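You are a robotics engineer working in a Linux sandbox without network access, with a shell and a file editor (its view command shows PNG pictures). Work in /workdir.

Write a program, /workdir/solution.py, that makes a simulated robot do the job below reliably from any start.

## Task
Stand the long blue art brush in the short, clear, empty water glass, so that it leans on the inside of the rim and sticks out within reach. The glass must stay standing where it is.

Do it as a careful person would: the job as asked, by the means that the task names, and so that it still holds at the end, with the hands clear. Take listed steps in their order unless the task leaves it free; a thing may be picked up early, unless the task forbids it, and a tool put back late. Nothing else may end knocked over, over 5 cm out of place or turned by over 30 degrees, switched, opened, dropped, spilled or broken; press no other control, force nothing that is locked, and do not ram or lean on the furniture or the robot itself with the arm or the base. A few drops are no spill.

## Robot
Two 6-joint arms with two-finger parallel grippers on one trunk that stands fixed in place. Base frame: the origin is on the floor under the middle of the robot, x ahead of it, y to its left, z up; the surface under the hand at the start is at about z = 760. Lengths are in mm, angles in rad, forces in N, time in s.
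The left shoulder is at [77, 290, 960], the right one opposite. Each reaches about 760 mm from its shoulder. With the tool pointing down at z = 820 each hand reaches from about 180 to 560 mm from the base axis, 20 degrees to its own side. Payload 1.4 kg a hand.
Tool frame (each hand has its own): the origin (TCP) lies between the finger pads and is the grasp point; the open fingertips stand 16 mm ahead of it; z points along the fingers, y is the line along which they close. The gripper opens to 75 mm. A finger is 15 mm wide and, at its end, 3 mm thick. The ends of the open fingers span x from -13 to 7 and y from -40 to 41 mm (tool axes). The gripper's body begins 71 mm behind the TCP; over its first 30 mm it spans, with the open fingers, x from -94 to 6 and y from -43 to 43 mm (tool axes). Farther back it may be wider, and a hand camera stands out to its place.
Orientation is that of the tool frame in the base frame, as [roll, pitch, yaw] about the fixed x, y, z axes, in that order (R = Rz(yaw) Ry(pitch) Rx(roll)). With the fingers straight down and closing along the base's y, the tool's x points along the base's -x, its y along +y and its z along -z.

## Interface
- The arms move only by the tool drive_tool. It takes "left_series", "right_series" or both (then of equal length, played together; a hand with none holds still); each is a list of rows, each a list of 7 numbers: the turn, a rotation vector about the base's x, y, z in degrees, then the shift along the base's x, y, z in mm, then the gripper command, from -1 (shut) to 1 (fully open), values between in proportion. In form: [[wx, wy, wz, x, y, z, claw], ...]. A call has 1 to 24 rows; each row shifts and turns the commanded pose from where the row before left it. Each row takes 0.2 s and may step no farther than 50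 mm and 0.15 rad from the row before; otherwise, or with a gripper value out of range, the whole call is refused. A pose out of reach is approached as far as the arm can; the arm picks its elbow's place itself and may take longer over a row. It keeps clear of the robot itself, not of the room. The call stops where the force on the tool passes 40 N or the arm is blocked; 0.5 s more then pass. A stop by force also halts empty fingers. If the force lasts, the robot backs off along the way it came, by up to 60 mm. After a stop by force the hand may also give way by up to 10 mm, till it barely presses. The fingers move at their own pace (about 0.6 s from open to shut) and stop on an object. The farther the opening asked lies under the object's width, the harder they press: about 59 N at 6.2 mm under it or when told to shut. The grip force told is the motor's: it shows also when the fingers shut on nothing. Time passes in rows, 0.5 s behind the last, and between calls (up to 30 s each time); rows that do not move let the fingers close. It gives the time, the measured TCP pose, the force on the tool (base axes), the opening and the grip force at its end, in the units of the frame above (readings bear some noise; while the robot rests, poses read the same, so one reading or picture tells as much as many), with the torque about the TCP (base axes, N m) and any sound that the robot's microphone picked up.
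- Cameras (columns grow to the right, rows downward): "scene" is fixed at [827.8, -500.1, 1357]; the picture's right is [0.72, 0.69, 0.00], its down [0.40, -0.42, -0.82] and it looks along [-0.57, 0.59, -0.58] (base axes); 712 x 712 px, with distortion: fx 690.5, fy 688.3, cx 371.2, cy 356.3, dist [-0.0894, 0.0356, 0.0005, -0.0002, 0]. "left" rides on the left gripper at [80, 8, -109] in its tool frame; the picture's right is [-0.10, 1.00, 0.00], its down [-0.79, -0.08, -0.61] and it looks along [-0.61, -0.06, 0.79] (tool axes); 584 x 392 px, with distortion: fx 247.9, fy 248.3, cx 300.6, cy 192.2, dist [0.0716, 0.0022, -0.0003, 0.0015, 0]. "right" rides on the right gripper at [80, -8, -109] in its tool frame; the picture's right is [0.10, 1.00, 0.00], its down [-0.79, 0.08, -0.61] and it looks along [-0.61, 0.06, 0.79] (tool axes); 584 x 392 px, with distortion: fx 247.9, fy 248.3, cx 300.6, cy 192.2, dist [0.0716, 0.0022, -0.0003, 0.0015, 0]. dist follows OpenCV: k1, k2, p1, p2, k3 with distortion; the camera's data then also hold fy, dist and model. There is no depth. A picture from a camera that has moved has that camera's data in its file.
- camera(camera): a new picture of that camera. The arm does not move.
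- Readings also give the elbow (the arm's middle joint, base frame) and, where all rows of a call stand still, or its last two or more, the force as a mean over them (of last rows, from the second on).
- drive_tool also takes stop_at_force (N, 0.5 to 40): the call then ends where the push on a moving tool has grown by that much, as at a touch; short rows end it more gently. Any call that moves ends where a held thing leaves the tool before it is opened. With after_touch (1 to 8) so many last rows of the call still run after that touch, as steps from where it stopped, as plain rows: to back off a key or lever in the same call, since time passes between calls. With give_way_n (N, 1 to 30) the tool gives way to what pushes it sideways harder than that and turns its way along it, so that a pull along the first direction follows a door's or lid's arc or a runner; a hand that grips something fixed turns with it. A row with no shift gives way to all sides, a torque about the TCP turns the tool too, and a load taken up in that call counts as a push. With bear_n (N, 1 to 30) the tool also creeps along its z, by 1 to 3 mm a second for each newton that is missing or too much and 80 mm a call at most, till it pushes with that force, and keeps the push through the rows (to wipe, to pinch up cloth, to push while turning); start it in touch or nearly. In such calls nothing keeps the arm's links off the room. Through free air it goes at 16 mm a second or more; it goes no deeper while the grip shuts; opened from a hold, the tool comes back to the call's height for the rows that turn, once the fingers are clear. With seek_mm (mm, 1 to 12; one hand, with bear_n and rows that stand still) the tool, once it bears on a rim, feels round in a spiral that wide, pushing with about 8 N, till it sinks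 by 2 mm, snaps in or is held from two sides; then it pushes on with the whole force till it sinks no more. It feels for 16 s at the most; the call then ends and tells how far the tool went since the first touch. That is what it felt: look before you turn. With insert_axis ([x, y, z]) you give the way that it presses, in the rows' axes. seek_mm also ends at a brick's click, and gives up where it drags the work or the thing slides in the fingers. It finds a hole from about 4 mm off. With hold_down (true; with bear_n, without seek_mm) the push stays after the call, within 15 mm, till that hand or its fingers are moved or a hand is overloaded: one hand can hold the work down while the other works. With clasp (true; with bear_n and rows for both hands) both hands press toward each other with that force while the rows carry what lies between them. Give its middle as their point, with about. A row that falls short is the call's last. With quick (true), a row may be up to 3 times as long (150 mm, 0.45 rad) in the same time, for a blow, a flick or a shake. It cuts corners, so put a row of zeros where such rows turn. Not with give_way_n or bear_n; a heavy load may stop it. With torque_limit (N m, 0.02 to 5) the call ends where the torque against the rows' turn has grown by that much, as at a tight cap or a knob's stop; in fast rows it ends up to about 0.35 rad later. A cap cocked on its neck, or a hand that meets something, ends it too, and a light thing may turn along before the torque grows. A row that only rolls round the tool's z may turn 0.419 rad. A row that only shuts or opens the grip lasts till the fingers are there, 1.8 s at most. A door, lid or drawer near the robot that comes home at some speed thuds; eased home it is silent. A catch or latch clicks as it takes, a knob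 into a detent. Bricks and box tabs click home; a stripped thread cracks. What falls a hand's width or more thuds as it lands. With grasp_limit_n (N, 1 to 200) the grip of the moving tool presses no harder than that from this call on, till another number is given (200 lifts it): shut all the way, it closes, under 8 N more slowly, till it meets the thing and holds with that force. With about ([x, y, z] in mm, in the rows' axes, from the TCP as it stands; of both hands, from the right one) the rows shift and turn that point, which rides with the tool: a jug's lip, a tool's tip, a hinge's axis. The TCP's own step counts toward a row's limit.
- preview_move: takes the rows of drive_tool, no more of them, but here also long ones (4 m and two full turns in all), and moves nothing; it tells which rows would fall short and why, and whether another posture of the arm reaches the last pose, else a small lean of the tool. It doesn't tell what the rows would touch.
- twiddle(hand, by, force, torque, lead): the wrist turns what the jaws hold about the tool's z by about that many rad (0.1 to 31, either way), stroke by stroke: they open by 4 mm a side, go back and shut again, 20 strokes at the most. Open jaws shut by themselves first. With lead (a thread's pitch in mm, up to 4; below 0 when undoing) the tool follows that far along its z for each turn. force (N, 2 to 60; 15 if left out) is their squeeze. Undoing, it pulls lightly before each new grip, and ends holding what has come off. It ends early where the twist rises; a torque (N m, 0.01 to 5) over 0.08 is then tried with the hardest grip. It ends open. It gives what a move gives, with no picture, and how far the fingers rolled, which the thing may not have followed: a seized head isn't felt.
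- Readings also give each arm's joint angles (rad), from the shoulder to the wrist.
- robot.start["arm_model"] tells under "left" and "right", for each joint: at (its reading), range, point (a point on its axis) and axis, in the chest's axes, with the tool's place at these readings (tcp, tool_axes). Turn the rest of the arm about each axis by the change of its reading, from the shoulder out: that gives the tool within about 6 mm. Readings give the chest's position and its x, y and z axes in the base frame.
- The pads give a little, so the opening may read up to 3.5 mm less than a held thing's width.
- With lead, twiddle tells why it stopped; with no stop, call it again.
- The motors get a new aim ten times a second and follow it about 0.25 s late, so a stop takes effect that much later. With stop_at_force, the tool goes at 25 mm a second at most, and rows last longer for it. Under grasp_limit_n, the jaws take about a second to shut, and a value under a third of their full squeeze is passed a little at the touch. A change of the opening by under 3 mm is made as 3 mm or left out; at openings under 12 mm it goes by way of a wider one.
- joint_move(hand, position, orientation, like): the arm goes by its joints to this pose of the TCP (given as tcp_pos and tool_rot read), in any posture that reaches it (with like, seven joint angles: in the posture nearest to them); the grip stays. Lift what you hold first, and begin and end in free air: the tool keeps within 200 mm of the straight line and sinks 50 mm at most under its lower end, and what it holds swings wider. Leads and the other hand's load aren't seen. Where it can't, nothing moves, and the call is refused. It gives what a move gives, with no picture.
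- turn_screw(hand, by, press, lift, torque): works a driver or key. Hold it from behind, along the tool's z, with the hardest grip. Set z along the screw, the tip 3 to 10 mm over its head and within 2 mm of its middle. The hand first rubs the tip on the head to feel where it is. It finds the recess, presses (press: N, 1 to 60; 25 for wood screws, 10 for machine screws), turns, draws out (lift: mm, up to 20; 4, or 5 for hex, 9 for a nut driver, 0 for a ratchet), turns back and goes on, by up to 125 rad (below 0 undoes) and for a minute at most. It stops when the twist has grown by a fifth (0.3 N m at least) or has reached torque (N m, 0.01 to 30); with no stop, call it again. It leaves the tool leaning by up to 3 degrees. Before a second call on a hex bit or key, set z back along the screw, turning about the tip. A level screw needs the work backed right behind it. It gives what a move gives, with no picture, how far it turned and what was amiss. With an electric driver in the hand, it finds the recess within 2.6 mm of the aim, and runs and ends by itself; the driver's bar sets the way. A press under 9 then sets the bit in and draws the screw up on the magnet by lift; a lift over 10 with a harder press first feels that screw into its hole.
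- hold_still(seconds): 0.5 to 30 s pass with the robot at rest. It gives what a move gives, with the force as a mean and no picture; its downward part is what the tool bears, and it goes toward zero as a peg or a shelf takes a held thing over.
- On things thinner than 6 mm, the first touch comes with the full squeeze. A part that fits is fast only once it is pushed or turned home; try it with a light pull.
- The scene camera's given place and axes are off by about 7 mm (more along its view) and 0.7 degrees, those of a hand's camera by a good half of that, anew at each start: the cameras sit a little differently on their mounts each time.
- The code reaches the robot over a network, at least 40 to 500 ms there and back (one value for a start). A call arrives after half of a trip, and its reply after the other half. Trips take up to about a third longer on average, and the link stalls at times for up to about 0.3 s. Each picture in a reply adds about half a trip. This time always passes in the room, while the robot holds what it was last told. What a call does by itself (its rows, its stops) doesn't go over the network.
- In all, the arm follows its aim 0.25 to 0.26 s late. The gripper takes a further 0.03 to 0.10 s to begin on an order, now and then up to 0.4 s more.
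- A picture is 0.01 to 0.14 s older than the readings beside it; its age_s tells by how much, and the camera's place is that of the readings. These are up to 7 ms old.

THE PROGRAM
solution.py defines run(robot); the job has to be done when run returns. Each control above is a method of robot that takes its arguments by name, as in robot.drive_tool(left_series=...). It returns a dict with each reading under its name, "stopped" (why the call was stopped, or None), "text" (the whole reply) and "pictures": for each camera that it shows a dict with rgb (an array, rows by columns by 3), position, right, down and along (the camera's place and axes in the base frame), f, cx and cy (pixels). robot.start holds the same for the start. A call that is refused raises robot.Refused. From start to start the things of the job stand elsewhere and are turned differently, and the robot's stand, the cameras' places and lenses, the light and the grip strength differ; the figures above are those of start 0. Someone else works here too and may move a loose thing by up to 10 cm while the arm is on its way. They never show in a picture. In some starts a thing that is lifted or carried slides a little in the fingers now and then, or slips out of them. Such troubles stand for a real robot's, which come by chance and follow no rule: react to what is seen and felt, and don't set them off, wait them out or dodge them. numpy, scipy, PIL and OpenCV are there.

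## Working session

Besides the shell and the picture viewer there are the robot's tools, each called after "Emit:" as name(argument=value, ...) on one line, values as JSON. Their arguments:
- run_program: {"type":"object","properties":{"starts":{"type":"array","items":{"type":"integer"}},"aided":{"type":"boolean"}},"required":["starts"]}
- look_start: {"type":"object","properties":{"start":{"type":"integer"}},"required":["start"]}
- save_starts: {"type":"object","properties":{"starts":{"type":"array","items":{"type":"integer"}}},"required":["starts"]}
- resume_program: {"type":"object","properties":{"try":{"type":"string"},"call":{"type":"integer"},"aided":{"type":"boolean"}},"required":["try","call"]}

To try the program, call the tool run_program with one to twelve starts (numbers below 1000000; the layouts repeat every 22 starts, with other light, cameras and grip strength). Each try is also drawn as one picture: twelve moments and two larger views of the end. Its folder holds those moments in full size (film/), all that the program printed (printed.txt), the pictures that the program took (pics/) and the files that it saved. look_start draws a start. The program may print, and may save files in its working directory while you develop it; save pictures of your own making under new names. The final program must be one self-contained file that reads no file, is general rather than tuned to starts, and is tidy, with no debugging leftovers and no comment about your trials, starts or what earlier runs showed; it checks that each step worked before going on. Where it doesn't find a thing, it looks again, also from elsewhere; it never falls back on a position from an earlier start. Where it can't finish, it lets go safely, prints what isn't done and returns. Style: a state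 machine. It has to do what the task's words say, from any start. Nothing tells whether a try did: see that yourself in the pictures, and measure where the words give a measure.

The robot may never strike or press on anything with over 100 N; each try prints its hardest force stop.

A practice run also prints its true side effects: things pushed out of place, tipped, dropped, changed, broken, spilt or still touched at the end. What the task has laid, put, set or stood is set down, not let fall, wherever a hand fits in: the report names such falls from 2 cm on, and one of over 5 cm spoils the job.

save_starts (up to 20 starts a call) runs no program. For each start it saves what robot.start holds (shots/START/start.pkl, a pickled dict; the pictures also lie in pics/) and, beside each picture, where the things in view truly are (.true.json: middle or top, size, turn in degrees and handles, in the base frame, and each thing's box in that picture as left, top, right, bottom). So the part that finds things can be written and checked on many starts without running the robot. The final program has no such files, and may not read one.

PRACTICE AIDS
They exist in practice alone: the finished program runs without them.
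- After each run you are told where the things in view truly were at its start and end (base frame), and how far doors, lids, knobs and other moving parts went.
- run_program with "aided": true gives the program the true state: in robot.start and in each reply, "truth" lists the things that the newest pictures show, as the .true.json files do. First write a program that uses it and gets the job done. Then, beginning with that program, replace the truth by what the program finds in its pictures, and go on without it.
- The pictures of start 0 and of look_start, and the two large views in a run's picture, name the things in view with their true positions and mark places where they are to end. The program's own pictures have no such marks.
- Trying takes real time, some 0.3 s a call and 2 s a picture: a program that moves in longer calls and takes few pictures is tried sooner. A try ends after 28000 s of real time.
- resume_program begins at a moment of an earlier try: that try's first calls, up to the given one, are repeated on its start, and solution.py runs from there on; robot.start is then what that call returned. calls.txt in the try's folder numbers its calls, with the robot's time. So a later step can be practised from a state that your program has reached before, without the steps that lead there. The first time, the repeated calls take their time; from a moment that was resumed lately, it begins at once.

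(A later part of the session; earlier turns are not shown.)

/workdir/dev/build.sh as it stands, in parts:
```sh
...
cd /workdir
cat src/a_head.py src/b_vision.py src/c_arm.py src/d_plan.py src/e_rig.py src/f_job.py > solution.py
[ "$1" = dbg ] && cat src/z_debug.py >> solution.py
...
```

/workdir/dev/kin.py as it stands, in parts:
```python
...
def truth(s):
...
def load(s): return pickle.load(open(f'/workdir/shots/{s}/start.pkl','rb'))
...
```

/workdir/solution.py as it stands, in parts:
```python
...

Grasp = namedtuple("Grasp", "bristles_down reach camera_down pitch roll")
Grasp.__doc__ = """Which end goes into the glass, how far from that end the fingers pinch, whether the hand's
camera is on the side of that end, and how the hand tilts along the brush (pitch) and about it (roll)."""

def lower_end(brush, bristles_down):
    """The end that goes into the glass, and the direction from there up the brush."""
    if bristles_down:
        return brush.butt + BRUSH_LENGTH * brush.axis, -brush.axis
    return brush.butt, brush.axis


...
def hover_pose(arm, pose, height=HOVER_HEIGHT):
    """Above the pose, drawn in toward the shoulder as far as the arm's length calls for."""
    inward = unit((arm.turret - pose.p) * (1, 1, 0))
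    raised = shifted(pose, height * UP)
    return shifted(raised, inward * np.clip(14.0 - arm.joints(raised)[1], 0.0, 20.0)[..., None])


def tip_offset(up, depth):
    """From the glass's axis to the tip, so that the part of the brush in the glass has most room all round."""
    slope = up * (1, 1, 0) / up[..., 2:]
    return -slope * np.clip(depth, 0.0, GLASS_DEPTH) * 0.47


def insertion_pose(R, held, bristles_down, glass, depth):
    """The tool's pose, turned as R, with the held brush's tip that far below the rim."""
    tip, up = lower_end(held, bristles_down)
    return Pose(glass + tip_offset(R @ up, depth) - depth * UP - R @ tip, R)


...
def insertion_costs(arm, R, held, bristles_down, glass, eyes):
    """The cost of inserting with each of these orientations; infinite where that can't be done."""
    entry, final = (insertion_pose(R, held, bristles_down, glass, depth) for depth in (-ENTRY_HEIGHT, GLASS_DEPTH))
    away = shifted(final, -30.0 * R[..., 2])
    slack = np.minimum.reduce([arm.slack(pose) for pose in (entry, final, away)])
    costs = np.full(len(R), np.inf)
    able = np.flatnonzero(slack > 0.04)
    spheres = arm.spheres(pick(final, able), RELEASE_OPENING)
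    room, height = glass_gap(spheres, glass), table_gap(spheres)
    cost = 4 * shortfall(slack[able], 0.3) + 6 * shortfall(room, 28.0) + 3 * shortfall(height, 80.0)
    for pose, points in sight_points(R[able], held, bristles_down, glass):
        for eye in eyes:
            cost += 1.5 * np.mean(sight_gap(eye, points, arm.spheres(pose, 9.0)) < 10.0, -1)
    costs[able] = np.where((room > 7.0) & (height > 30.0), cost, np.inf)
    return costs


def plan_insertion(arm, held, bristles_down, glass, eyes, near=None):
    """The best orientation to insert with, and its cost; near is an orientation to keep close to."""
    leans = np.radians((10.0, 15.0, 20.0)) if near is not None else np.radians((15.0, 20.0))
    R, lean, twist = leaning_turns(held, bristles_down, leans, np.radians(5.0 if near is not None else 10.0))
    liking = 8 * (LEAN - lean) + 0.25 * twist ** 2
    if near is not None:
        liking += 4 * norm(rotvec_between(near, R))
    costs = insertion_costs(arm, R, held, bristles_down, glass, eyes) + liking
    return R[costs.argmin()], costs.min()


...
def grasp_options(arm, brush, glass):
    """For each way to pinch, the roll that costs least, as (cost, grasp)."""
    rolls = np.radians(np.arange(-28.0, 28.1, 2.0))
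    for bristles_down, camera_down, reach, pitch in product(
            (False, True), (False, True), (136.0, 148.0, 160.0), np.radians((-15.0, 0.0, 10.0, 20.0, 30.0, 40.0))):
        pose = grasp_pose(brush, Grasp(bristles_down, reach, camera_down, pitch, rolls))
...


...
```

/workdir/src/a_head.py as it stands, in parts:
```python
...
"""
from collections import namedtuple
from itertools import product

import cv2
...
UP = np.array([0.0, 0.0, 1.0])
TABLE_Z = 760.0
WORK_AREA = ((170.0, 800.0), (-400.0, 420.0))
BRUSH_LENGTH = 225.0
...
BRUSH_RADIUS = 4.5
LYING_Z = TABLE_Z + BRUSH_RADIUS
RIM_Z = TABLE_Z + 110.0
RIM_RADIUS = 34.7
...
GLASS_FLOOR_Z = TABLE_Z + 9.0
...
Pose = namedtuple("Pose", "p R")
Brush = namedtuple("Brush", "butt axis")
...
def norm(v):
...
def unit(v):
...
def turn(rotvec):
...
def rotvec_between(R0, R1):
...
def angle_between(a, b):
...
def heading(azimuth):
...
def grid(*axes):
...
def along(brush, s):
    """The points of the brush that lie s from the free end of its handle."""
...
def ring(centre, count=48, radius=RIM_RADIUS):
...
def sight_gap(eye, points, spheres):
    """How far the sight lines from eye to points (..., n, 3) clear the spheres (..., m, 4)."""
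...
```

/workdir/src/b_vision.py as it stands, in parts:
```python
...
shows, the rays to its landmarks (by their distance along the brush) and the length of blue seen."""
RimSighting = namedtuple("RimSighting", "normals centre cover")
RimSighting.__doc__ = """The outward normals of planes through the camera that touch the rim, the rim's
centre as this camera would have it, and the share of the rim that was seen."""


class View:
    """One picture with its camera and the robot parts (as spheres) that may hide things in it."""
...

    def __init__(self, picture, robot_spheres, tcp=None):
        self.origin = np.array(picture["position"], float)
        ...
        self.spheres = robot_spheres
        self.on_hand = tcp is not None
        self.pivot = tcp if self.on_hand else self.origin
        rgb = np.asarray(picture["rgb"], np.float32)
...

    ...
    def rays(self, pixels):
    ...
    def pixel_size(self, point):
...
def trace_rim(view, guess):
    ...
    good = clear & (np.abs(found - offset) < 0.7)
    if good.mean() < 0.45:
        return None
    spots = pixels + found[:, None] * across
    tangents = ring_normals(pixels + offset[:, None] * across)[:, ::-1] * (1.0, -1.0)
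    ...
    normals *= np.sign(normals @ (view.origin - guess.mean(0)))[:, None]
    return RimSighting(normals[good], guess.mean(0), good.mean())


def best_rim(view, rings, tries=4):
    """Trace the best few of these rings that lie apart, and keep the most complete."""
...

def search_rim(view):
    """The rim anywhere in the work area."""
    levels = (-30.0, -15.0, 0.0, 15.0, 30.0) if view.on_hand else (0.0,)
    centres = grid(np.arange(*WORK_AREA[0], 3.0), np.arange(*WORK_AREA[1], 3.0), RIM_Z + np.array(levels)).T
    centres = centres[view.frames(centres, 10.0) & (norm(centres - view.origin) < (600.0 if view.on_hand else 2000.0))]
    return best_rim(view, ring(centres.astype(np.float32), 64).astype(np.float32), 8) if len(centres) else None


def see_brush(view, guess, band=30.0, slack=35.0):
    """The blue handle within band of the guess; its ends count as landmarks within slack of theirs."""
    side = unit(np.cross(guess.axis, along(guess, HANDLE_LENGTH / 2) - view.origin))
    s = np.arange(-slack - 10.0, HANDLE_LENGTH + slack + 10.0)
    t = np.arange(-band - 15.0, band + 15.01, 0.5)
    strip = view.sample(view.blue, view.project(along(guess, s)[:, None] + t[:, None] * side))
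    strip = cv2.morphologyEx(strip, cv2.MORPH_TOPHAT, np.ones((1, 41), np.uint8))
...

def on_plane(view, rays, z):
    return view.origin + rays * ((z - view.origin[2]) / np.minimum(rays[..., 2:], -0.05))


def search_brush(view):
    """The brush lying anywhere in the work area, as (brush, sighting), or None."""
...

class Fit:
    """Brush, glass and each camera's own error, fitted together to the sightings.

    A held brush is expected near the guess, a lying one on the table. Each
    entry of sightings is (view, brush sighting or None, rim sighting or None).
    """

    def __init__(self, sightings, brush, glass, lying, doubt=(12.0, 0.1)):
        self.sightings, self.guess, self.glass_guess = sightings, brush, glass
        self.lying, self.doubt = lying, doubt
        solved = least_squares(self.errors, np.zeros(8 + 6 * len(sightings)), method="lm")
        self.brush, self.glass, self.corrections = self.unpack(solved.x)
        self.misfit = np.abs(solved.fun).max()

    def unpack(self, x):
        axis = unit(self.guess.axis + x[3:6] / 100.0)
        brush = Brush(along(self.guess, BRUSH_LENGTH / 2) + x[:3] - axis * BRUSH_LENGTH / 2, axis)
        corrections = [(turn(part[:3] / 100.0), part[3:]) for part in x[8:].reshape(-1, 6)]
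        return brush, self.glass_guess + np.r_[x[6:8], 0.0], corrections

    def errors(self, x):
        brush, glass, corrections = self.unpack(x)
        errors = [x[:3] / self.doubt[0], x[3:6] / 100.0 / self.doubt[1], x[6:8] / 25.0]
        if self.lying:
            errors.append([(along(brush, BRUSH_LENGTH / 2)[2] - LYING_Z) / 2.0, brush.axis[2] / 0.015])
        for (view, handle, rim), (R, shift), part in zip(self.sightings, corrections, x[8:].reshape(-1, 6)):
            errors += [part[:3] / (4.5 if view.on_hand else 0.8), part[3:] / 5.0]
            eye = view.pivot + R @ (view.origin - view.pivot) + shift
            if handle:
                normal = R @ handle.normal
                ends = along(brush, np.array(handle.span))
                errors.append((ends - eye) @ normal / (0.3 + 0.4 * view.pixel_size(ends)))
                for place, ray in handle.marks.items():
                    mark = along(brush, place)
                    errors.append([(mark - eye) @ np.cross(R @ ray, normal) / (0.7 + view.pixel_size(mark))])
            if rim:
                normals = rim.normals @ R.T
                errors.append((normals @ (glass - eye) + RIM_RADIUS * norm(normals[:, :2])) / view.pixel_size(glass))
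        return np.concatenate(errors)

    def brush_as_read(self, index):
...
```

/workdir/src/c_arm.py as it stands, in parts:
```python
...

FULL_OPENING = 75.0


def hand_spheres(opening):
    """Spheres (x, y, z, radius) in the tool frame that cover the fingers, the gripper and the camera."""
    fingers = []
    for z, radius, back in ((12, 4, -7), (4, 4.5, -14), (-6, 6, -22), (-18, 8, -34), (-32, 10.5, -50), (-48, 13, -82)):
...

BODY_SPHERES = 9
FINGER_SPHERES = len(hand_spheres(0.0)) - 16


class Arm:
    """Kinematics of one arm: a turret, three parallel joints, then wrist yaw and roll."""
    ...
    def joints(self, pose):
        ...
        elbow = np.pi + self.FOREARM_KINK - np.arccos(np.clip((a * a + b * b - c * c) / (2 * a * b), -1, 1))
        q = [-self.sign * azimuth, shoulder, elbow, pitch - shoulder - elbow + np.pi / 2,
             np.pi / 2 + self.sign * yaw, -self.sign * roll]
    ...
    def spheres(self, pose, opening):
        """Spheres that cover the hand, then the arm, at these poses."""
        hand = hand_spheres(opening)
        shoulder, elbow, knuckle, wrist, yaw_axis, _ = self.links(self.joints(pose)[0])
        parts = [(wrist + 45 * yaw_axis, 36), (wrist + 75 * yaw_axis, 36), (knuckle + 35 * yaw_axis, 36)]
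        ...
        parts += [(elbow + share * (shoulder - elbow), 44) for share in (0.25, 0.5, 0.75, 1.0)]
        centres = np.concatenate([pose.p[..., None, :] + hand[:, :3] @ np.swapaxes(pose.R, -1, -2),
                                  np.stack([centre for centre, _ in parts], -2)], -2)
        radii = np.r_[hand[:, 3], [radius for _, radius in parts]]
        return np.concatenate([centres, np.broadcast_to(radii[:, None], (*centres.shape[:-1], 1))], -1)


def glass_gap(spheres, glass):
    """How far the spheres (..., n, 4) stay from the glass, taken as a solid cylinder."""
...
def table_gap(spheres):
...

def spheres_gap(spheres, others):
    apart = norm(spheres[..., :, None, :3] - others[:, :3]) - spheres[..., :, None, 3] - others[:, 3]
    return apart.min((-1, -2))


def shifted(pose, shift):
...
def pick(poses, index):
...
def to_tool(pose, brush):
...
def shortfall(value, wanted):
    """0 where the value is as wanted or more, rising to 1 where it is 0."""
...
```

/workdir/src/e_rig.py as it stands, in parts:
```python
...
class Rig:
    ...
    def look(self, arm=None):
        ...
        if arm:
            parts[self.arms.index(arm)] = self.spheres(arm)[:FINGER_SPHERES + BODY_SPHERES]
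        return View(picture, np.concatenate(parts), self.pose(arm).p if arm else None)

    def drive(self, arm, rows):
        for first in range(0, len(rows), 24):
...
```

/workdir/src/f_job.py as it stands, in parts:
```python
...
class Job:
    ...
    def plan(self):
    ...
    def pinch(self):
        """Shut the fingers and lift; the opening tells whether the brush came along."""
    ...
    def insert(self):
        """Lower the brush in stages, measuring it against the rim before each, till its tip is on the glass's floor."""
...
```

View /workdir/dev/a.png

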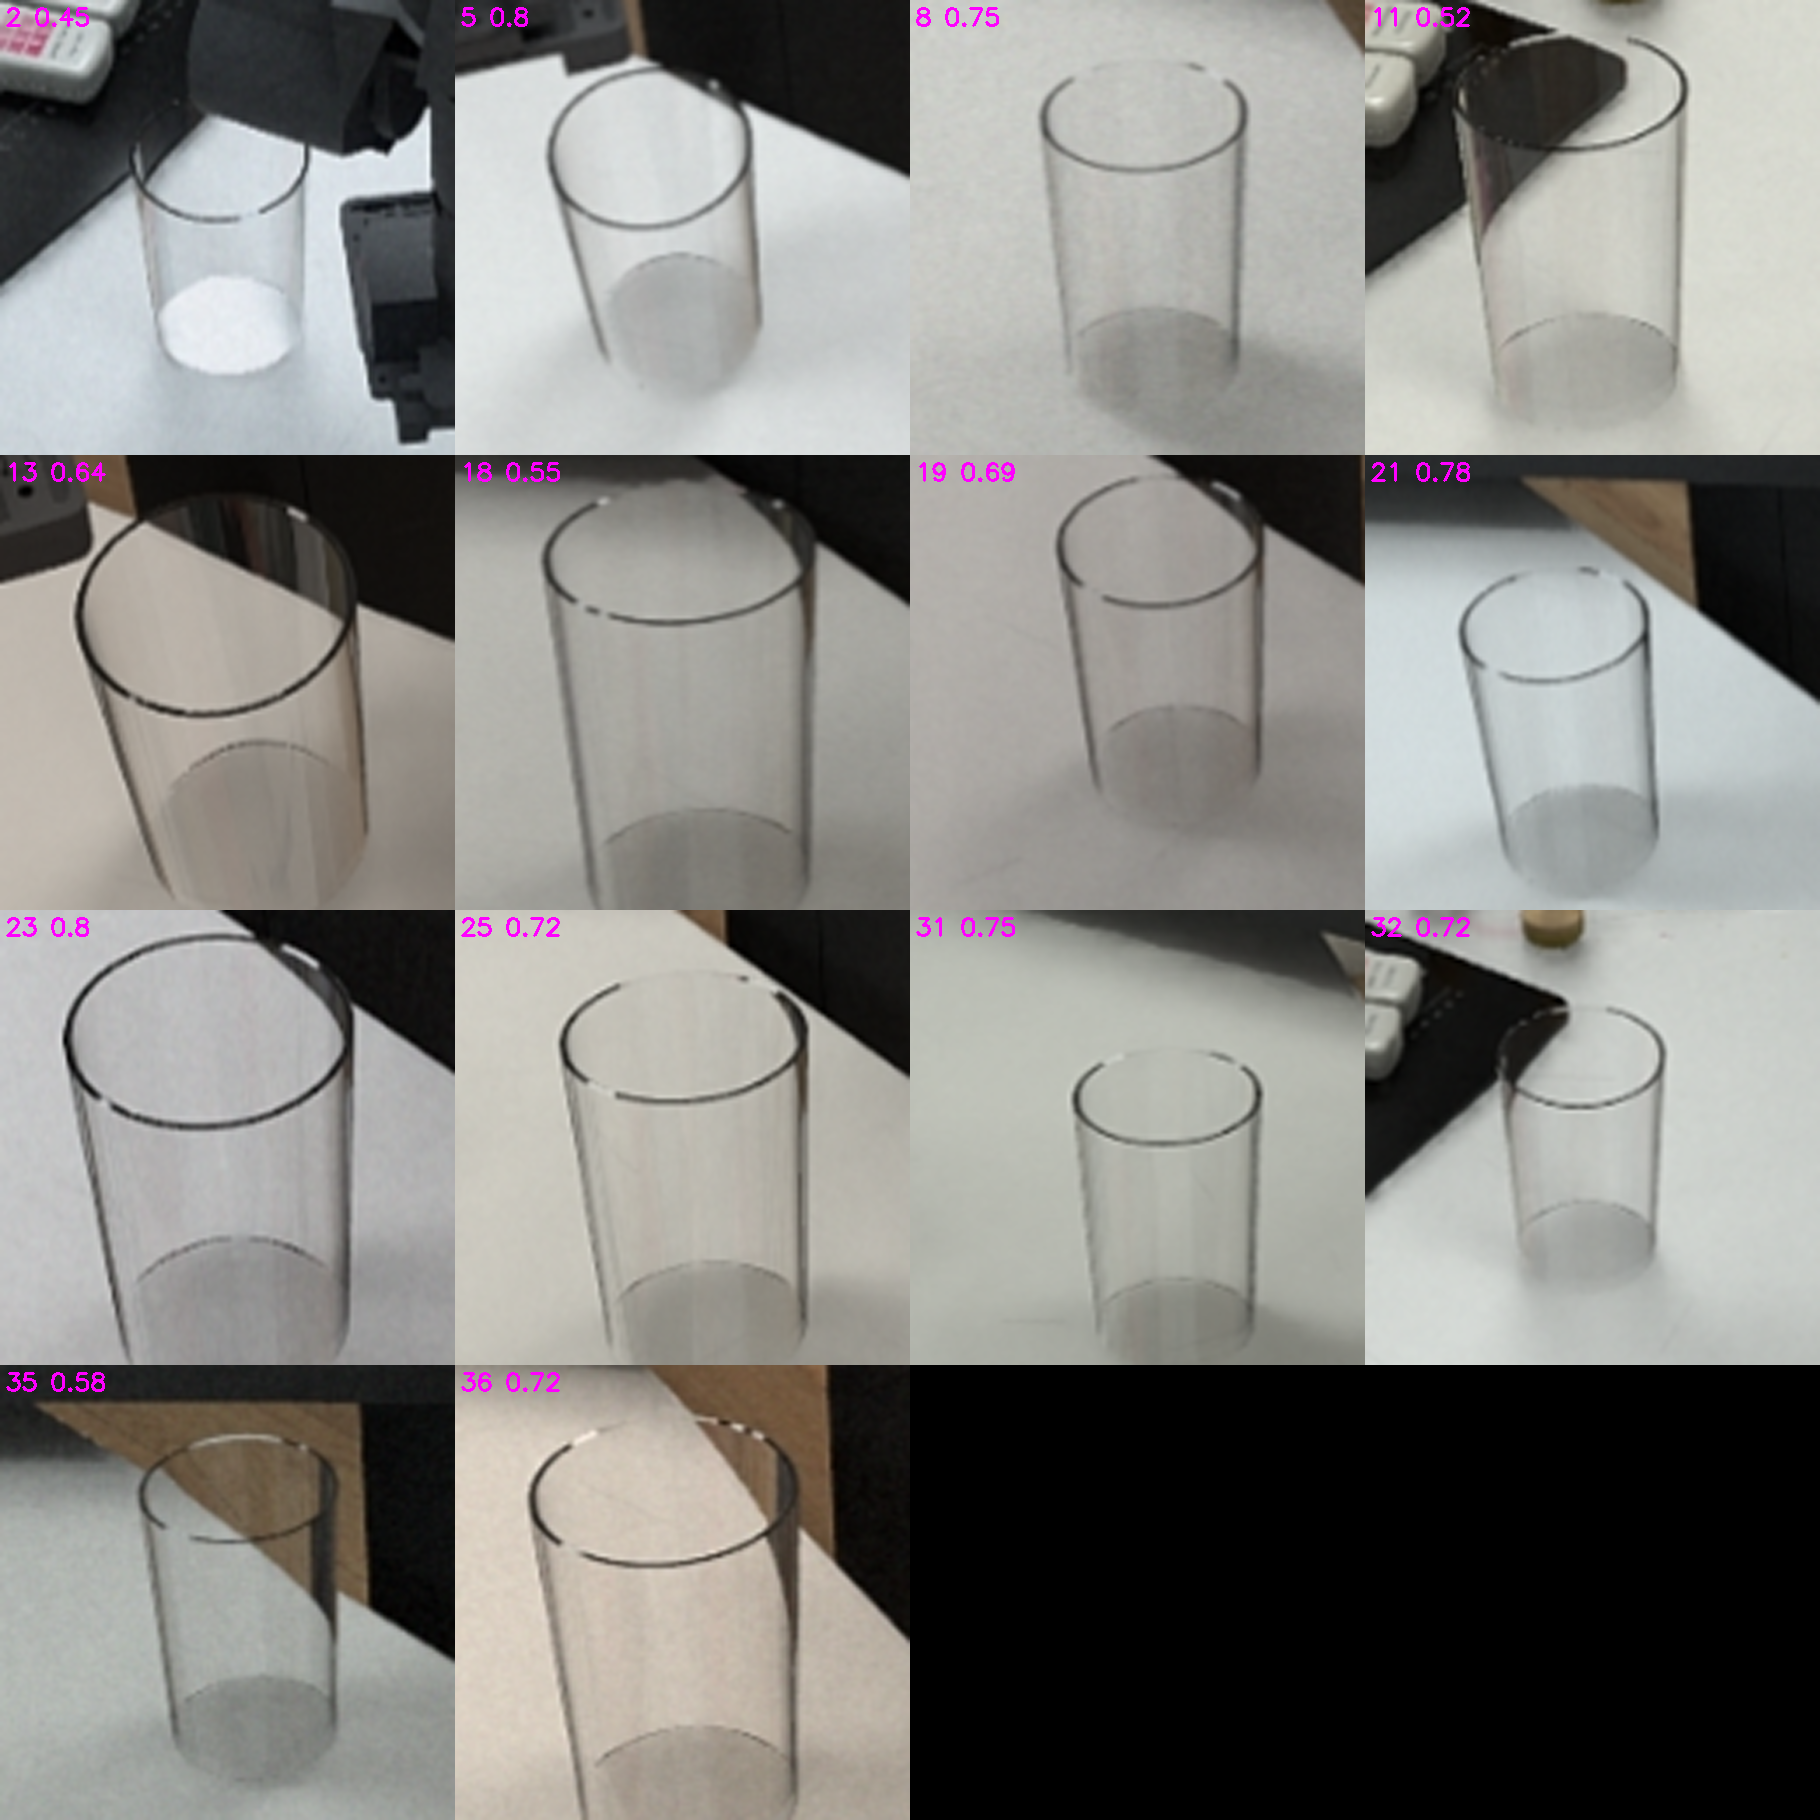

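```bash
cd /workdir; cp -r src dev/src_v1; python3 - <<'E'
s=open('src/b_vision.py').read()
s=s.replace('''RimSighting = namedtuple("RimSighting", "normals centre cover")
RimSighting.__doc__ = """The outward normals of planes through the camera that touch the rim, the rim's
centre as this camera would have it, and the share of the rim that was seen."""
''','''RimSighting = namedtuple("RimSighting", "eye normals ring cover")
RimSighting.__doc__ = """The camera's place, the outward normals of planes through it that touch the rim,
the rim's points as this camera would have them, and the share of the rim that was seen."""
Sighting = namedtuple("Sighting", "view handle rim")
Doubt = namedtuple("Doubt", "place direction glass")
''')
s=s.replace("return RimSighting(normals[good], guess.mean(0), good.mean())","return RimSighting(view.origin, normals[good], guess, good.mean())")
s=s.replace('''    def __init__(self, picture, robot_spheres, tcp=None):''','''    def __init__(self, picture, robot_spheres, wrist=None):''')
s=s.replace('''        self.on_hand = tcp is not None
        self.pivot = tcp if self.on_hand else self.origin''','''        self.on_hand = wrist is not None
        self.pivot = wrist if self.on_hand else self.origin''')
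s=s.replace('''    if good.mean() < 0.45:
        return None
''','''    if good.mean() < 0.4:
        return None
''')
s=s.replace('''def search_rim(view):
    """The rim anywhere in the work area."""
    levels = (-30.0, -15.0, 0.0, 15.0, 30.0) if view.on_hand else (0.0,)
    centres = grid(np.arange(*WORK_AREA[0], 3.0), np.arange(*WORK_AREA[1], 3.0), RIM_Z + np.array(levels)).T
    centres = centres[view.frames(centres, 10.0) & (norm(centres - view.origin) < (600.0 if view.on_hand else 2000.0))]
    return best_rim(view, ring(centres.astype(np.float32), 64).astype(np.float32), 8) if len(centres) else None
''','''def search_rim(view):
    """The rim anywhere in the work area; more of it has to show than where it is expected."""
    levels, farthest, least = ((-30.0, -15.0, 0.0, 15.0, 30.0), 480.0, 0.62) if view.on_hand else ((0.0,), np.inf, 0.48)
    centres = grid(np.arange(*WORK_AREA[0], 3.0), np.arange(*WORK_AREA[1], 3.0), RIM_Z + np.array(levels)).T
    centres = centres[view.frames(centres, 10.0) & (norm(centres - view.origin) < farthest)]
    rim = best_rim(view, ring(centres, 64).astype(np.float32), 8) if len(centres) else None
    return rim if rim and rim.cover > least else None


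def rim_centre(rim):
    """Where this sighting alone puts the middle of the rim."""
    centre = rim.ring.mean(0)
    return np.r_[centre[:2], RIM_Z]
''')
s=s.replace('''def on_plane(view, rays, z):
    return view.origin + rays * ((z - view.origin[2]) / np.minimum(rays[..., 2:], -0.05))


''','')
i=s.index('class Fit:')
s=s[:i]+'''class Fit:
    """Brush, glass and each camera's own error, fitted together to the sightings.

    The guesses count for as much as doubt says. The brush is a lying one
    unless anchor tells at which point along it the guess is surest.
    """

    def __init__(self, sightings, brush, glass, doubt, anchor=None):
        self.sightings, self.guess, self.glass_guess, self.doubt = sightings, brush, glass, doubt
        self.lying = anchor is None
        self.anchor = BRUSH_LENGTH / 2 if self.lying else anchor
        solved = least_squares(self.errors, np.zeros(8 + 6 * len(sightings)), method="lm")
        self.brush, self.glass, self.corrections = self.unpack(solved.x)
        self.misfit = np.abs(solved.fun).max()

    def unpack(self, x):
        axis = unit(self.guess.axis + x[3:6])
        brush = Brush(along(self.guess, self.anchor) + x[:3] - self.anchor * axis, axis)
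        corrections = [(turn(part[:3]), part[3:]) for part in x[8:].reshape(-1, 6)]
        return brush, self.glass_guess + np.r_[x[6:8], 0.0], corrections

    def errors(self, x):
        brush, glass, corrections = self.unpack(x)
        errors = [x[:3] / self.doubt.place, x[3:6] / self.doubt.direction, x[6:8] / self.doubt.glass]
        if self.lying:
            errors.append([(along(brush, self.anchor)[2] - LYING_Z) / 2.0, brush.axis[2] / 0.015])
        for (view, handle, rim), (R, shift), part in zip(self.sightings, corrections, x[8:].reshape(-1, 6)):
            errors += [part[:3] / (0.05 if view.on_hand else 0.009), part[3:] / 6.0]
            eye = view.pivot + R @ (view.origin - view.pivot) + shift
            if handle:
                normal = R @ handle.normal
                ends = along(brush, np.array(handle.span))
                errors.append((ends - eye) @ normal / (0.3 + 0.4 * view.pixel_size(ends)))
                for place, ray in handle.marks.items():
                    mark = along(brush, place)
                    errors.append([(mark - eye) @ np.cross(R @ ray, normal) / (0.7 + view.pixel_size(mark))])
            if rim:
                normals = rim.normals @ R.T
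                errors.append((normals @ (glass - eye) + RIM_RADIUS * norm(normals[:, :2])) / view.pixel_size(glass))
        return np.concatenate(errors)

    def brush_as_read(self, index):
        """The brush in the frame in which the hand of this view reads its pose."""
        (R, shift), pivot = self.corrections[index], self.sightings[index].view.pivot
        return Brush(pivot + R.T @ (self.brush.butt - pivot - shift), R.T @ self.brush.axis)
'''
open('src/b_vision.py','w').write(s)

s=open('src/c_arm.py').read()
s=s.replace('''def spheres_gap(spheres, others):
    apart = norm(spheres[..., :, None, :3] - others[:, :3]) - spheres[..., :, None, 3] - others[:, 3]
    return apart.min((-1, -2))
''','''def trunk_gap(spheres):
    return (spheres[..., 0] - spheres[..., 3]).min(-1) - TRUNK_FRONT


def spheres_gap(spheres, others):
    a, b = spheres[..., :3], others[:, :3]
    square = np.sum(a * a, -1)[..., None] - 2 * a @ b.T + np.sum(b * b, -1)
    return (np.sqrt(np.maximum(square, 0.0)) - spheres[..., None, 3] - others[:, 3]).min((-1, -2))


def carried(pose, spheres):
    """Spheres given in the tool frame, at these poses."""
    centres = pose.p[..., None, :] + spheres[:, :3] @ np.swapaxes(pose.R, -1, -2)
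    return np.concatenate([centres, np.broadcast_to(spheres[:, 3:], (*centres.shape[:-1], 1))], -1)


def brush_spheres(brush, count=12, radius=BRUSH_RADIUS):
    return np.c_[along(brush, np.linspace(0.0, BRUSH_LENGTH, count)), np.full(count, radius)]


def standing_zone(glass):
    """Spheres that cover a brush standing in the glass, to whichever side it leans."""
    return np.c_[ring(glass + 70.0 * UP, 6, 50.0), np.full(6, 50.0)]
''')
s=s.replace('''        hand = hand_spheres(opening)
        shoulder, elbow''','''        shoulder, elbow''')
s=s.replace('''        centres = np.concatenate([pose.p[..., None, :] + hand[:, :3] @ np.swapaxes(pose.R, -1, -2),
                                  np.stack([centre for centre, _ in parts], -2)], -2)
        radii = np.r_[hand[:, 3], [radius for _, radius in parts]]
        return np.concatenate([centres, np.broadcast_to(radii[:, None], (*centres.shape[:-1], 1))], -1)
''','''        links = np.stack([np.insert(centre, 3, radius, -1) for centre, radius in parts], -2)
        return np.concatenate([carried(pose, hand_spheres(opening)), links], -2)
''')
s=s.replace('''FULL_OPENING = 75.0


def hand_spheres''','''FULL_OPENING = 75.0
TRUNK_FRONT = 100.0


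@lru_cache
def hand_spheres''')
s=s.replace('''BODY_SPHERES = 9
FINGER_SPHERES = len(hand_spheres(0.0)) - 16
''','''HAND_SPHERES = len(hand_spheres(0.0))
FINGER_SPHERES = HAND_SPHERES - 16
GRIPPER_SPHERES = FINGER_SPHERES + 9
''')
open('src/c_arm.py','w').write(s)
s=open('src/a_head.py').read()
s=s.replace('''from collections import namedtuple
from itertools import product
''','''from collections import Counter, namedtuple
from functools import lru_cache
from itertools import combinations, product
''')
open('src/a_head.py','w').write(s)
s=open('src/e_rig.py').read()
s=s.replace('''        if arm:
            parts[self.arms.index(arm)] = self.spheres(arm)[:FINGER_SPHERES + BODY_SPHERES]
        return View(picture, np.concatenate(parts), self.pose(arm).p if arm else None)
''','''        if arm is None:
            return View(picture, np.concatenate(parts))
        parts[self.arms.index(arm)] = self.spheres(arm)[:GRIPPER_SPHERES]
        pose = self.pose(arm)
        return View(picture, np.concatenate(parts), pose.p + pose.R @ arm.WRIST_IN_TOOL)
''')
open('src/e_rig.py','w').write(s)
E
cat > src/d_plan.py <<'E'


# ---------------------------------------------------------------- planning

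PINCH_OPENING = 34.0
RELEASE_OPENING = 60.0
PINCH_DEPTH = 11.5
HOVER_HEIGHT = 60.0
GLASS_DEPTH = RIM_Z - GLASS_FLOOR_Z
APPROACH_DEPTH = -62.0
LEAN = np.radians(13.0)
SWINGS = np.radians((0.0, 18.0, 36.0, 54.0, 72.0, 90.0))

Grasp = namedtuple("Grasp", "bristles_down reach camera_down pitch roll")
Grasp.__doc__ = """Which end goes into the glass, how far from that end the fingers pinch, whether the hand's
camera is on the side of that end, and how the hand tilts along the brush (pitch) and about it (roll)."""


def lower_end(brush, grasp):
    """The end that goes into the glass, and the direction from there up the brush."""
    if grasp.bristles_down:
        return brush.butt + BRUSH_LENGTH * brush.axis, -brush.axis
    return brush.butt, brush.axis


def pinch_place(grasp):
    """How far from the free end of the handle the fingers pinch."""
    return BRUSH_LENGTH - grasp.reach if grasp.bristles_down else grasp.reach


def grasp_pose(brush, grasp):
    """The tool's pose for this grasp; its roll may be an array."""
    tip, up = lower_end(brush, grasp)
    x = unit((-up if grasp.camera_down else up) * (1, 1, 0))
    rolled = turn(np.multiply.outer(grasp.roll, x)) @ np.stack([x, np.cross(-UP, x), -UP], 1)
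    return Pose(tip + grasp.reach * up - PINCH_DEPTH * rolled[..., 2], rolled @ turn((0.0, -grasp.pitch, 0.0)))


def hover_pose(arm, pose, height=HOVER_HEIGHT):
    """Above the pose, drawn in toward the shoulder as far as the arm's length calls for."""
    inward = unit((arm.turret - pose.p) * (1, 1, 0))
    raised = shifted(pose, height * UP)
    return shifted(raised, inward * np.clip(14.0 - arm.joints(raised)[1], 0.0, 20.0)[..., None])


def swung(held, grasp, angle):
    """The held brush after its lower end has swung that far about the pinch, away from the hand."""
    axis = turn((0.0, -angle if grasp.camera_down else angle, 0.0)) @ held.axis
    return Brush(along(held, pinch_place(grasp)) - pinch_place(grasp) * axis, axis)


def seated(held, grasp):
    """The held brush, moved to pass through the fingertips."""
    return Brush(np.array([0.0, 0.0, PINCH_DEPTH]) - pinch_place(grasp) * held.axis, held.axis)


def swing_spheres(held, grasp):
    """Spheres in the tool frame over all the places that the brush takes if its weight swings it in the fingers."""
    return np.concatenate([brush_spheres(swung(held, grasp, angle), 5, 8.0) for angle in SWINGS])


def tip_offset(up, depth):
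    """From the glass's axis to the tip, so that the part of the brush in the glass has most room all round."""
    slope = up * (1, 1, 0) / up[..., 2:]
    return -slope * np.clip(depth, 0.0, GLASS_DEPTH) * 0.47


def insertion_pose(R, held, grasp, glass, depth):
    """The tool's pose, turned as R, with the held brush's tip that far below the rim."""
    tip, up = lower_end(held, grasp)
    return Pose(glass + tip_offset(R @ up, depth) - depth * UP - R @ tip, R)


def standing_turns(held, grasp, step):
    """Orientations of the tool that stand the held brush up, and how much each is disliked.

    A lean toward one finger is liked: the opening finger then lowers the brush
    onto the rim. A slant between the fingers is not, since the brush may swing out of it.
    """
    up = lower_end(held, grasp)[1]
    side = unit(np.array([0.0, 1.0, 0.0]) - up * up[1])
    azimuth, lean, slant = grid(np.arange(0, 2 * np.pi, step), np.radians((-19, -13, -7, 0, 7, 13, 19)),
                                np.radians((-12, -6, 0, 6, 12)))
    level = heading(azimuth)
    ahead = np.cross(UP, level)
    frames = np.stack([np.broadcast_to(UP, level.shape), level, ahead], 2)
    R = turn(lean[:, None] * ahead + slant[:, None] * level) @ frames @ np.stack([up, side, np.cross(up, side)])
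    return R, 0.5 * ((np.abs(lean) - LEAN) / 0.15) ** 2 + 0.5 * (slant / 0.11) ** 2


def sight_points(R, held, grasp, glass):
    """The poses over the glass and in it, each with the points of brush and rim that the cameras need to see."""
    tip, up = lower_end(held, grasp)
    stretch = tip + np.outer((60.0, 80.0, 100.0) if grasp.bristles_down else (0.0, 40.0, 80.0), up)
    sights = []
    for depth in (APPROACH_DEPTH / 2, GLASS_DEPTH):
        pose = insertion_pose(R, held, grasp, glass, depth)
        points = pose.p[..., None, :] + stretch @ np.swapaxes(R, -1, -2)
        sights.append((pose, np.concatenate([points, np.broadcast_to(ring(glass, 6), (*R.shape[:-2], 6, 3))], -2)))
    return sights


def insertion_costs(arm, R, held, grasp, glass, eyes):
    """The cost of inserting with each of these orientations; infinite where that can't be done."""
    approach, final = (insertion_pose(R, held, grasp, glass, depth) for depth in (APPROACH_DEPTH, GLASS_DEPTH))
    slack = np.minimum.reduce([arm.slack(pose) for pose in (approach, final, shifted(final, -30.0 * R[..., 2]))])
    costs = np.full(len(R), np.inf)
    able = np.flatnonzero(slack > 0.05)
    spheres = arm.spheres(pick(final, able), RELEASE_OPENING)
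    room, height, behind = glass_gap(spheres, glass), table_gap(spheres), trunk_gap(spheres[:, :HAND_SPHERES])
    cost = 4 * shortfall(slack[able], 0.3) + 8 * shortfall(room, 32.0) + 4 * shortfall(height, 85.0)
    cost += 2 * shortfall(behind, 80.0)
    for pose, points in sight_points(R[able], held, grasp, glass):
        for eye in eyes:
            cost += 1.5 * np.mean(sight_gap(eye, points, arm.spheres(pose, 9.0)) < 10.0, -1)
    costs[able] = np.where((room > 10.0) & (height > 32.0) & (behind > 20.0), cost, np.inf)
    return costs


def plan_insertion(arm, held, grasp, glass, eyes, near=None):
    """The best orientation to insert with, and its cost; near is an orientation to keep close to."""
    R, dislike = standing_turns(held, grasp, np.radians(10.0 if near is None else 5.0))
    if near is not None:
        dislike += 3 * norm(rotvec_between(near, R))
    costs = insertion_costs(arm, R, held, grasp, glass, eyes) + dislike
    return R[costs.argmin()], costs.min()


def route(arm, start, goal, glass, obstacles, load=np.zeros((1, 4))):
    """Poses from start to goal, bowed in the joints so as to keep clear of everything; None if that fails.

    obstacles are spheres in the room, load are spheres in the tool frame.
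    While the glass is unknown (None), the path keeps above the height of its rim.
    """
    wanted = np.array([90.0, 30.0, 100.0, 70.0, 60.0, 45.0])
    needed = np.array([35.0, 0.0, 45.0, 20.0, 15.0, 6.0])
    weights = np.array([1.0, 0.3, 1.0, 1.0, 0.5, 1.0]) / 40.0
    first, last = arm.joints(start)[0], arm.joints(goal)[0]
    share, waves = np.linspace(0.0, 1.0, 33)[:, None], np.arange(1, 5)

    def joints(bows):
        return first + share * (last - first) + np.sin(np.pi * share * waves) @ bows.reshape(-1, 6)

    def gaps(bows):
        q = joints(bows)
        path = arm.pose(q)
        own, cargo = arm.spheres(path, PINCH_OPENING), carried(path, load)
        both = np.concatenate([cargo, own], 1)
        return np.stack([table_gap(own), table_gap(cargo),
                         table_gap(both) + TABLE_Z - RIM_Z if glass is None else glass_gap(both, glass),
                         spheres_gap(both, obstacles), trunk_gap(both[:, :len(load) + HAND_SPHERES]),
                         300.0 * np.minimum(q - arm.low, arm.high - q).min(1)], 1)

    def errors(bows):
        return np.r_[(np.maximum(wanted - gaps(bows), 0.0) * weights).ravel(), 4.0 * bows * np.repeat(waves, 6)]

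    bows = least_squares(errors, np.zeros(6 * len(waves)), ftol=0.01, max_nfev=15).x
    found = gaps(bows)
    path = arm.pose(joints(bows))
    clear = np.all(found.min(0) > np.minimum(found[[0, -1]].min(0), needed) - 4.0)
    return path if clear and arm.slack(path).min() > min(arm.slack(start), 0.0) - 0.02 else None


def grasp_options(arm, brush, glass):
    """For each way to pinch, the roll that costs least, as (cost, grasp)."""
    rolls = np.radians(np.arange(-28.0, 28.1, 2.0))
    for bristles_down, camera_down, reach, pitch in product(
            (False, True), (False, True), (142.0, 152.0, 162.0), np.radians((-15, 0, 10, 20, 30, 40))):
        grasp = Grasp(bristles_down, reach, camera_down, pitch, rolls)
        pose = grasp_pose(brush, grasp)
        hover = hover_pose(arm, pose)
        slack = np.minimum(arm.slack(pose), arm.slack(hover))
        if slack.max() < 0.06:
            continue
        spheres = arm.spheres(pose, PINCH_OPENING)
        room = np.minimum(glass_gap(spheres, glass), glass_gap(arm.spheres(hover, PINCH_OPENING), glass))
        height = table_gap(spheres[:, FINGER_SPHERES:])
        cost = (4 * shortfall(slack, 0.22) + 8 * shortfall(room, 60.0) + 3 * shortfall(height, 45.0)
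                + (rolls / 0.2) ** 2 + ((pitch - 0.15) / 0.45) ** 2 + ((reach - 142.0) / 25.0) ** 2 + 2.5 * bristles_down)
        cost[(slack < 0.06) | (room < 18.0) | (height < 15.0)] = np.inf
        if np.isfinite(cost.min()):
            yield cost.min(), grasp._replace(roll=rolls[cost.argmin()])


def plan_job(arms, brush, glass, eye, tried):
    """The arm, grasp and orientation at the glass that serve the pick and the insertion best, or None.

    tried counts how often each arm has already used each way to pinch.
    """
    options = sorted(((cost + 0.7 * tried[arm, grasp[:4]], arm, grasp) for arm in arms
                      for cost, grasp in grasp_options(arm, brush, glass)), key=lambda option: option[0])
    plans, best = [], np.inf
    for cost, arm, grasp in options:
        if cost > best + 0.5:
            break
        R, insertion_cost = plan_insertion(arm, to_tool(grasp_pose(brush, grasp), brush), grasp, glass, [eye])
        if np.isfinite(insertion_cost):
            plans.append((cost + insertion_cost, arm, grasp, R))
            best = min(best, cost + insertion_cost)
    for _, arm, grasp, R in sorted(plans, key=lambda plan: plan[0])[:8]:
        pose = grasp_pose(brush, grasp)
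        held = to_tool(pose, brush)
        other_shoulder = np.r_[arm.turret * (1, -1, 1), 60.0][None]
        if route(arm, hover_pose(arm, pose), insertion_pose(R, held, grasp, glass, APPROACH_DEPTH), glass,
                 other_shoulder, swing_spheres(held, grasp)):
            return arm, grasp, R
    return None


def plan_lookouts(arm, mount, glass, obstacles, sights, scene_eye):
    """Poses from which this arm's camera sees the insertion past its own fingers, best first.

    mount is the camera's pose in the tool frame, obstacles are spheres to keep
    clear of, and sights are pairs of spheres and the points to be seen past them.
    """
    azimuth, elevation, distance, aside = grid(
        np.radians(np.arange(0.0, 360.0, 12.0)), np.radians((28.0, 38.0, 48.0)), (270.0, 320.0, 380.0),
        np.radians((-34.0, -26.0, 26.0, 34.0)))
    back = heading(azimuth) * np.cos(elevation)[:, None] + UP * np.sin(elevation)[:, None]
    eye = glass + distance[:, None] * back
    level = heading(azimuth - np.pi / 2)
    in_camera = unit(np.stack([np.tan(aside), np.full_like(aside, -0.3), np.ones_like(aside)], 1))
    right = unit(np.cross((0.0, 1.0, 0.0), in_camera))
    R = (np.stack([-back, level, np.cross(-back, level)], 2)
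         @ np.stack([in_camera, right, np.cross(in_camera, right)], 1) @ mount.R.T)
    poses = Pose(eye - R @ mount.p, R)
    slack = arm.slack(poses)
    able = np.flatnonzero(slack > 0.1)
    poses, eye = pick(poses, able), eye[able]
    spheres = arm.spheres(poses, 0.0)
    room, behind = spheres_gap(spheres, obstacles), trunk_gap(spheres[:, :HAND_SPHERES])
    crossing = np.sin(angle_between((eye - glass) * (1, 1, 0), (scene_eye - glass) * (1, 1, 0)))
    cost = (2 * shortfall(slack[able], 0.3) + 6 * shortfall(room, 90.0) + 2 * shortfall(behind, 85.0)
            + 2 * (1 - crossing) ** 2 + (distance[able] - 270.0) / 150.0 + ((elevation[able] - 0.66) / 0.3) ** 2)
    for hiding, points in sights:
        cost += 3 * np.mean(sight_gap(eye, points, hiding) < 10.0, -1)
        cost += 3 * np.mean(sight_gap(scene_eye, points, spheres) < 25.0, -1)
    cost[(room < 35.0) | (table_gap(spheres) < 140.0) | (behind < 25.0)] = np.inf
    return [pick(poses, index) for index in np.argsort(cost) if np.isfinite(cost[index])]


def overlook_pose(arm, x, y):
    """Fingers down, high over the table on this arm's side, with the camera turned to the table's middle."""
    p = np.array([x, arm.sign * y, TABLE_Z + 250.0])
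    behind = unit((p - (650.0, 0.0, 0.0)) * (1, 1, 0))
    return Pose(p, np.stack([behind, np.cross(-UP, behind), -UP], 1))
E
cat > dev/t_plan.py <<'E'
import sys,time;sys.path.insert(0,'dev')
from kin import truth,load
exec(''.join(open(f'src/{n}.py').read() for n in('a_head','b_vision','c_arm','d_plan')))
np.set_printoptions(precision=1,suppress=True,linewidth=170)
rng=np.random.default_rng(int(sys.argv[1]) if len(sys.argv)>1 else 0)
def mv():
    if len(sys.argv)<2: return np.zeros(3)
    return heading(rng.uniform(0,7))*rng.uniform(40,100)
for s in range(22):
    st=load(s);T=truth(s);t0=time.time()
    arms=[Arm(h,st) for h in('left','right')]
    P0={a:Pose(np.array(st[a.side+'_tcp_pos']),Rotation.from_euler('xyz',st[a.side+'_tool_rot']).as_matrix()) for a in arms}
    G=np.array(T['brush water glass']['centre']);G[2]=870
    b=T['art brush'];u=heading(np.radians(b['yaw']));B=Brush(np.array(b['centre'])-u*112.5,u)
    if s%2: G=G+mv()
    else: B=Brush(B.butt+mv(),u)
    eye=st['pictures']['scene']['position']
    r=plan_job(arms,B,G,eye,Counter());t1=time.time()
    if r is None: print(s,'NONE',G,along(B,112.),b['yaw'],glass_gap(brush_spheres(B),G));continue
    arm,g,R=r
    pose=grasp_pose(B,g);held=to_tool(pose,B)
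    ic=plan_insertion(arm,held,g,G,[eye])[1]
    fin=insertion_pose(R,held,g,G,GLASS_DEPTH);ent=insertion_pose(R,held,g,G,APPROACH_DEPTH)
    up=R@lower_end(held,g)[1]
    other=arms[1] if arm is arms[0] else arms[0]
    c=st['pictures'][other.side];P=P0[other]
    mount=Pose((c['position']-P.p)@P.R,P.R.T@np.stack([c['right'],c['down'],c['along']],1))
    sights=[(arm.spheres(p,9.),pts) for p,pts in sight_points(R,held,g,G)]
    L=plan_lookouts(other,mount,G,np.concatenate([x for x,_ in sights]+[standing_zone(G),arm.spheres(pose,34.),arm.spheres(ent,9.),arm.spheres(P0[arm],75.)]),sights,eye)
    if not L: print(s,'NO LOOKOUT');continue
    e=L[0].p+L[0].R@mount.p-G
    t2=time.time()
    r1=route(other,P,L[0],G,arm.spheres(P0[arm],75.));W=other.spheres(L[0],0.)
    r2=route(arm,P0[arm],hover_pose(arm,pose),G,W)
    r3=route(arm,hover_pose(arm,pose),ent,G,W,swing_spheres(held,g))
    ln=lambda r: r and int(norm(np.diff(r.p,axis=0)).sum())
    print(s,arm.side[0],'bristle' if g.bristles_down else 'handle ','A' if g.camera_down else 'B',g.reach,'p %3.0f r %3.0f'%(np.degrees(g.pitch),np.degrees(g.roll)),'sl %.2f'%arm.slack(pose),'room %3.0f'%glass_gap(arm.spheres(pose,34),G),
      '| ic %.2f lean %2.0f y %3.0f sl %.2f room %.0f h %3.0f tilt %.0f'%(ic,np.degrees(np.arccos(up[2])),np.degrees(np.arcsin(R[2,1])),min(arm.slack(ent),arm.slack(fin)),glass_gap(arm.spheres(fin,60),G),table_gap(arm.spheres(fin,60)),np.degrees(np.arccos(-R[2,2]))),
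      '| look',len(L),'az %.0f d %.0f'%(np.degrees(np.arctan2(e[1],e[0])),norm(e)),'routes',ln(r1),ln(r2),ln(r3),r3 and int(glass_gap(carried(r3,swing_spheres(held,g)),G).min()),'t %.1f %.1f'%(t1-t0,time.time()-t2))
E
python3 dev/t_plan.py
```

```text
0 l bristle B 162.0 p  20 r   0 sl 0.95 room 291 | ic 0.35 lean 19 y -19 sl 0.32 room 29 h  78 tilt 71 | look 82 az -120 d 320 routes 238 295 545 53 t 0.4 1.8
1 l handle  B 152.0 p  30 r  12 sl 1.11 room  38 | ic 0.32 lean 13 y  13 sl 0.30 room 28 h  89 tilt 61 | look 46 az -84 d 320 routes 203 331 475 27 t 0.5 1.8
2 l handle  A 152.0 p   0 r  -4 sl 0.35 room  65 | ic 0.70 lean 13 y  13 sl 0.44 room 38 h  49 tilt 90 | look 72 az -120 d 320 routes 185 300 547 54 t 0.6 1.5
3 l handle  B 142.0 p  10 r  16 sl 0.14 room  19 | ic 5.29 lean  9 y  -7 sl 0.24 room 10 h  67 tilt 74 | look 11 az -96 d 380 routes 309 386 528 49 t 0.4 1.8
4 l handle  B 152.0 p  30 r   0 sl 0.44 room  87 | ic 2.86 lean 19 y -19 sl 0.06 room 28 h  81 tilt 62 | look 115 az -108 d 320 routes 298 329 557 54 t 0.4 1.5
5 l handle  A 152.0 p   0 r  -2 sl 0.36 room  59 | ic 0.73 lean 14 y  13 sl 0.49 room 38 h  63 tilt 84 | look 95 az -72 d 320 routes 158 543 556 54 t 0.6 1.7
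6 NO LOOKOUT
7 l handle  A 152.0 p   0 r   0 sl 0.72 room  59 | ic 0.73 lean 14 y  13 sl 0.48 room 38 h  63 tilt 84 | look 110 az -96 d 320 routes 169 223 637 20 t 0.9 1.2
8 l bristle B 162.0 p  20 r   4 sl 0.83 room  50 | ic 0.11 lean 13 y  13 sl 0.26 room 30 h  85 tilt 71 | look 60 az -96 d 320 routes 256 292 448 54 t 0.4 1.3
9 l handle  B 152.0 p  30 r -12 sl 0.13 room 158 | ic 0.43 lean 13 y  13 sl 0.25 room 28 h  89 tilt 61 | look 59 az -84 d 320 routes 301 388 502 54 t 0.8 1.2
10 r handle  B 152.0 p  30 r  10 sl 0.28 room  90 | ic 0.15 lean 13 y  13 sl 0.44 room 28 h  89 tilt 61 | look 39 az 120 d 380 routes 372 373 479 54 t 0.6 0.8
11 l handle  A 152.0 p  10 r   8 sl 0.15 room 127 | ic 1.81 lean 14 y  13 sl 0.28 room 39 h  42 tilt 94 | look 39 az -72 d 320 routes 283 535 572 54 t 0.5 1.2
12 l handle  B 152.0 p  20 r -12 sl 0.13 room 255 | ic 0.61 lean 13 y  13 sl 0.32 room 24 h  75 tilt 71 | look 55 az -96 d 320 routes 247 325 564 54 t 0.5 1.2
13 l handle  A 152.0 p -15 r   0 sl 0.26 room 149 | ic 0.00 lean 13 y  13 sl 0.41 room 35 h  82 tilt 75 | look 99 az -120 d 320 routes 95 341 594 46 t 0.5 1.5
14 l handle  B 162.0 p  20 r   0 sl 0.46 room 144 | ic 0.20 lean 13 y -13 sl 0.32 room 30 h  85 tilt 71 | look 127 az -132 d 320 routes 157 232 539 54 t 0.7 1.0
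15 l bristle B 162.0 p  20 r   0 sl 1.14 room 109 | ic 0.20 lean 13 y -13 sl 0.32 room 30 h  85 tilt 71 | look 142 az -120 d 320 routes 145 225 563 54 t 0.5 1.2
16 l handle  A 152.0 p -15 r   0 sl 0.28 room 226 | ic 0.00 lean 13 y  13 sl 0.62 room 35 h  82 tilt 75 | look 116 az -60 d 320 routes 210 343 546 54 t 0.5 1.5
17 l handle  A 142.0 p   0 r   4 sl 0.11 room  58 | ic 1.12 lean 14 y  13 sl 0.37 room 28 h  53 tilt 84 | look 111 az -72 d 320 routes 213 273 561 54 t 0.4 1.3
18 l bristle B 162.0 p  20 r   0 sl 0.89 room  68 | ic 0.20 lean 13 y -13 sl 0.31 room 30 h  85 tilt 71 | look 123 az -60 d 320 routes 207 237 448 53 t 0.4 1.3
19 l bristle A 152.0 p   0 r   0 sl 0.59 room  80 | ic 0.73 lean 14 y  13 sl 0.50 room 38 h  63 tilt 84 | look 114 az -108 d 320 routes 227 247 688 34 t 0.6 1.0
20 l bristle B 162.0 p  20 r   0 sl 0.39 room 121 | ic 0.03 lean 13 y  13 sl 0.31 room 30 h  85 tilt 71 | look 45 az -84 d 320 routes 224 350 471 54 t 0.6 0.9
21 l handle  B 162.0 p  20 r   0 sl 1.08 room 174 | ic 0.20 lean 13 y -13 sl 0.31 room 30 h  85 tilt 71 | look 121 az -60 d 320 routes 263 221 507 54 t 0.4 1.0
```

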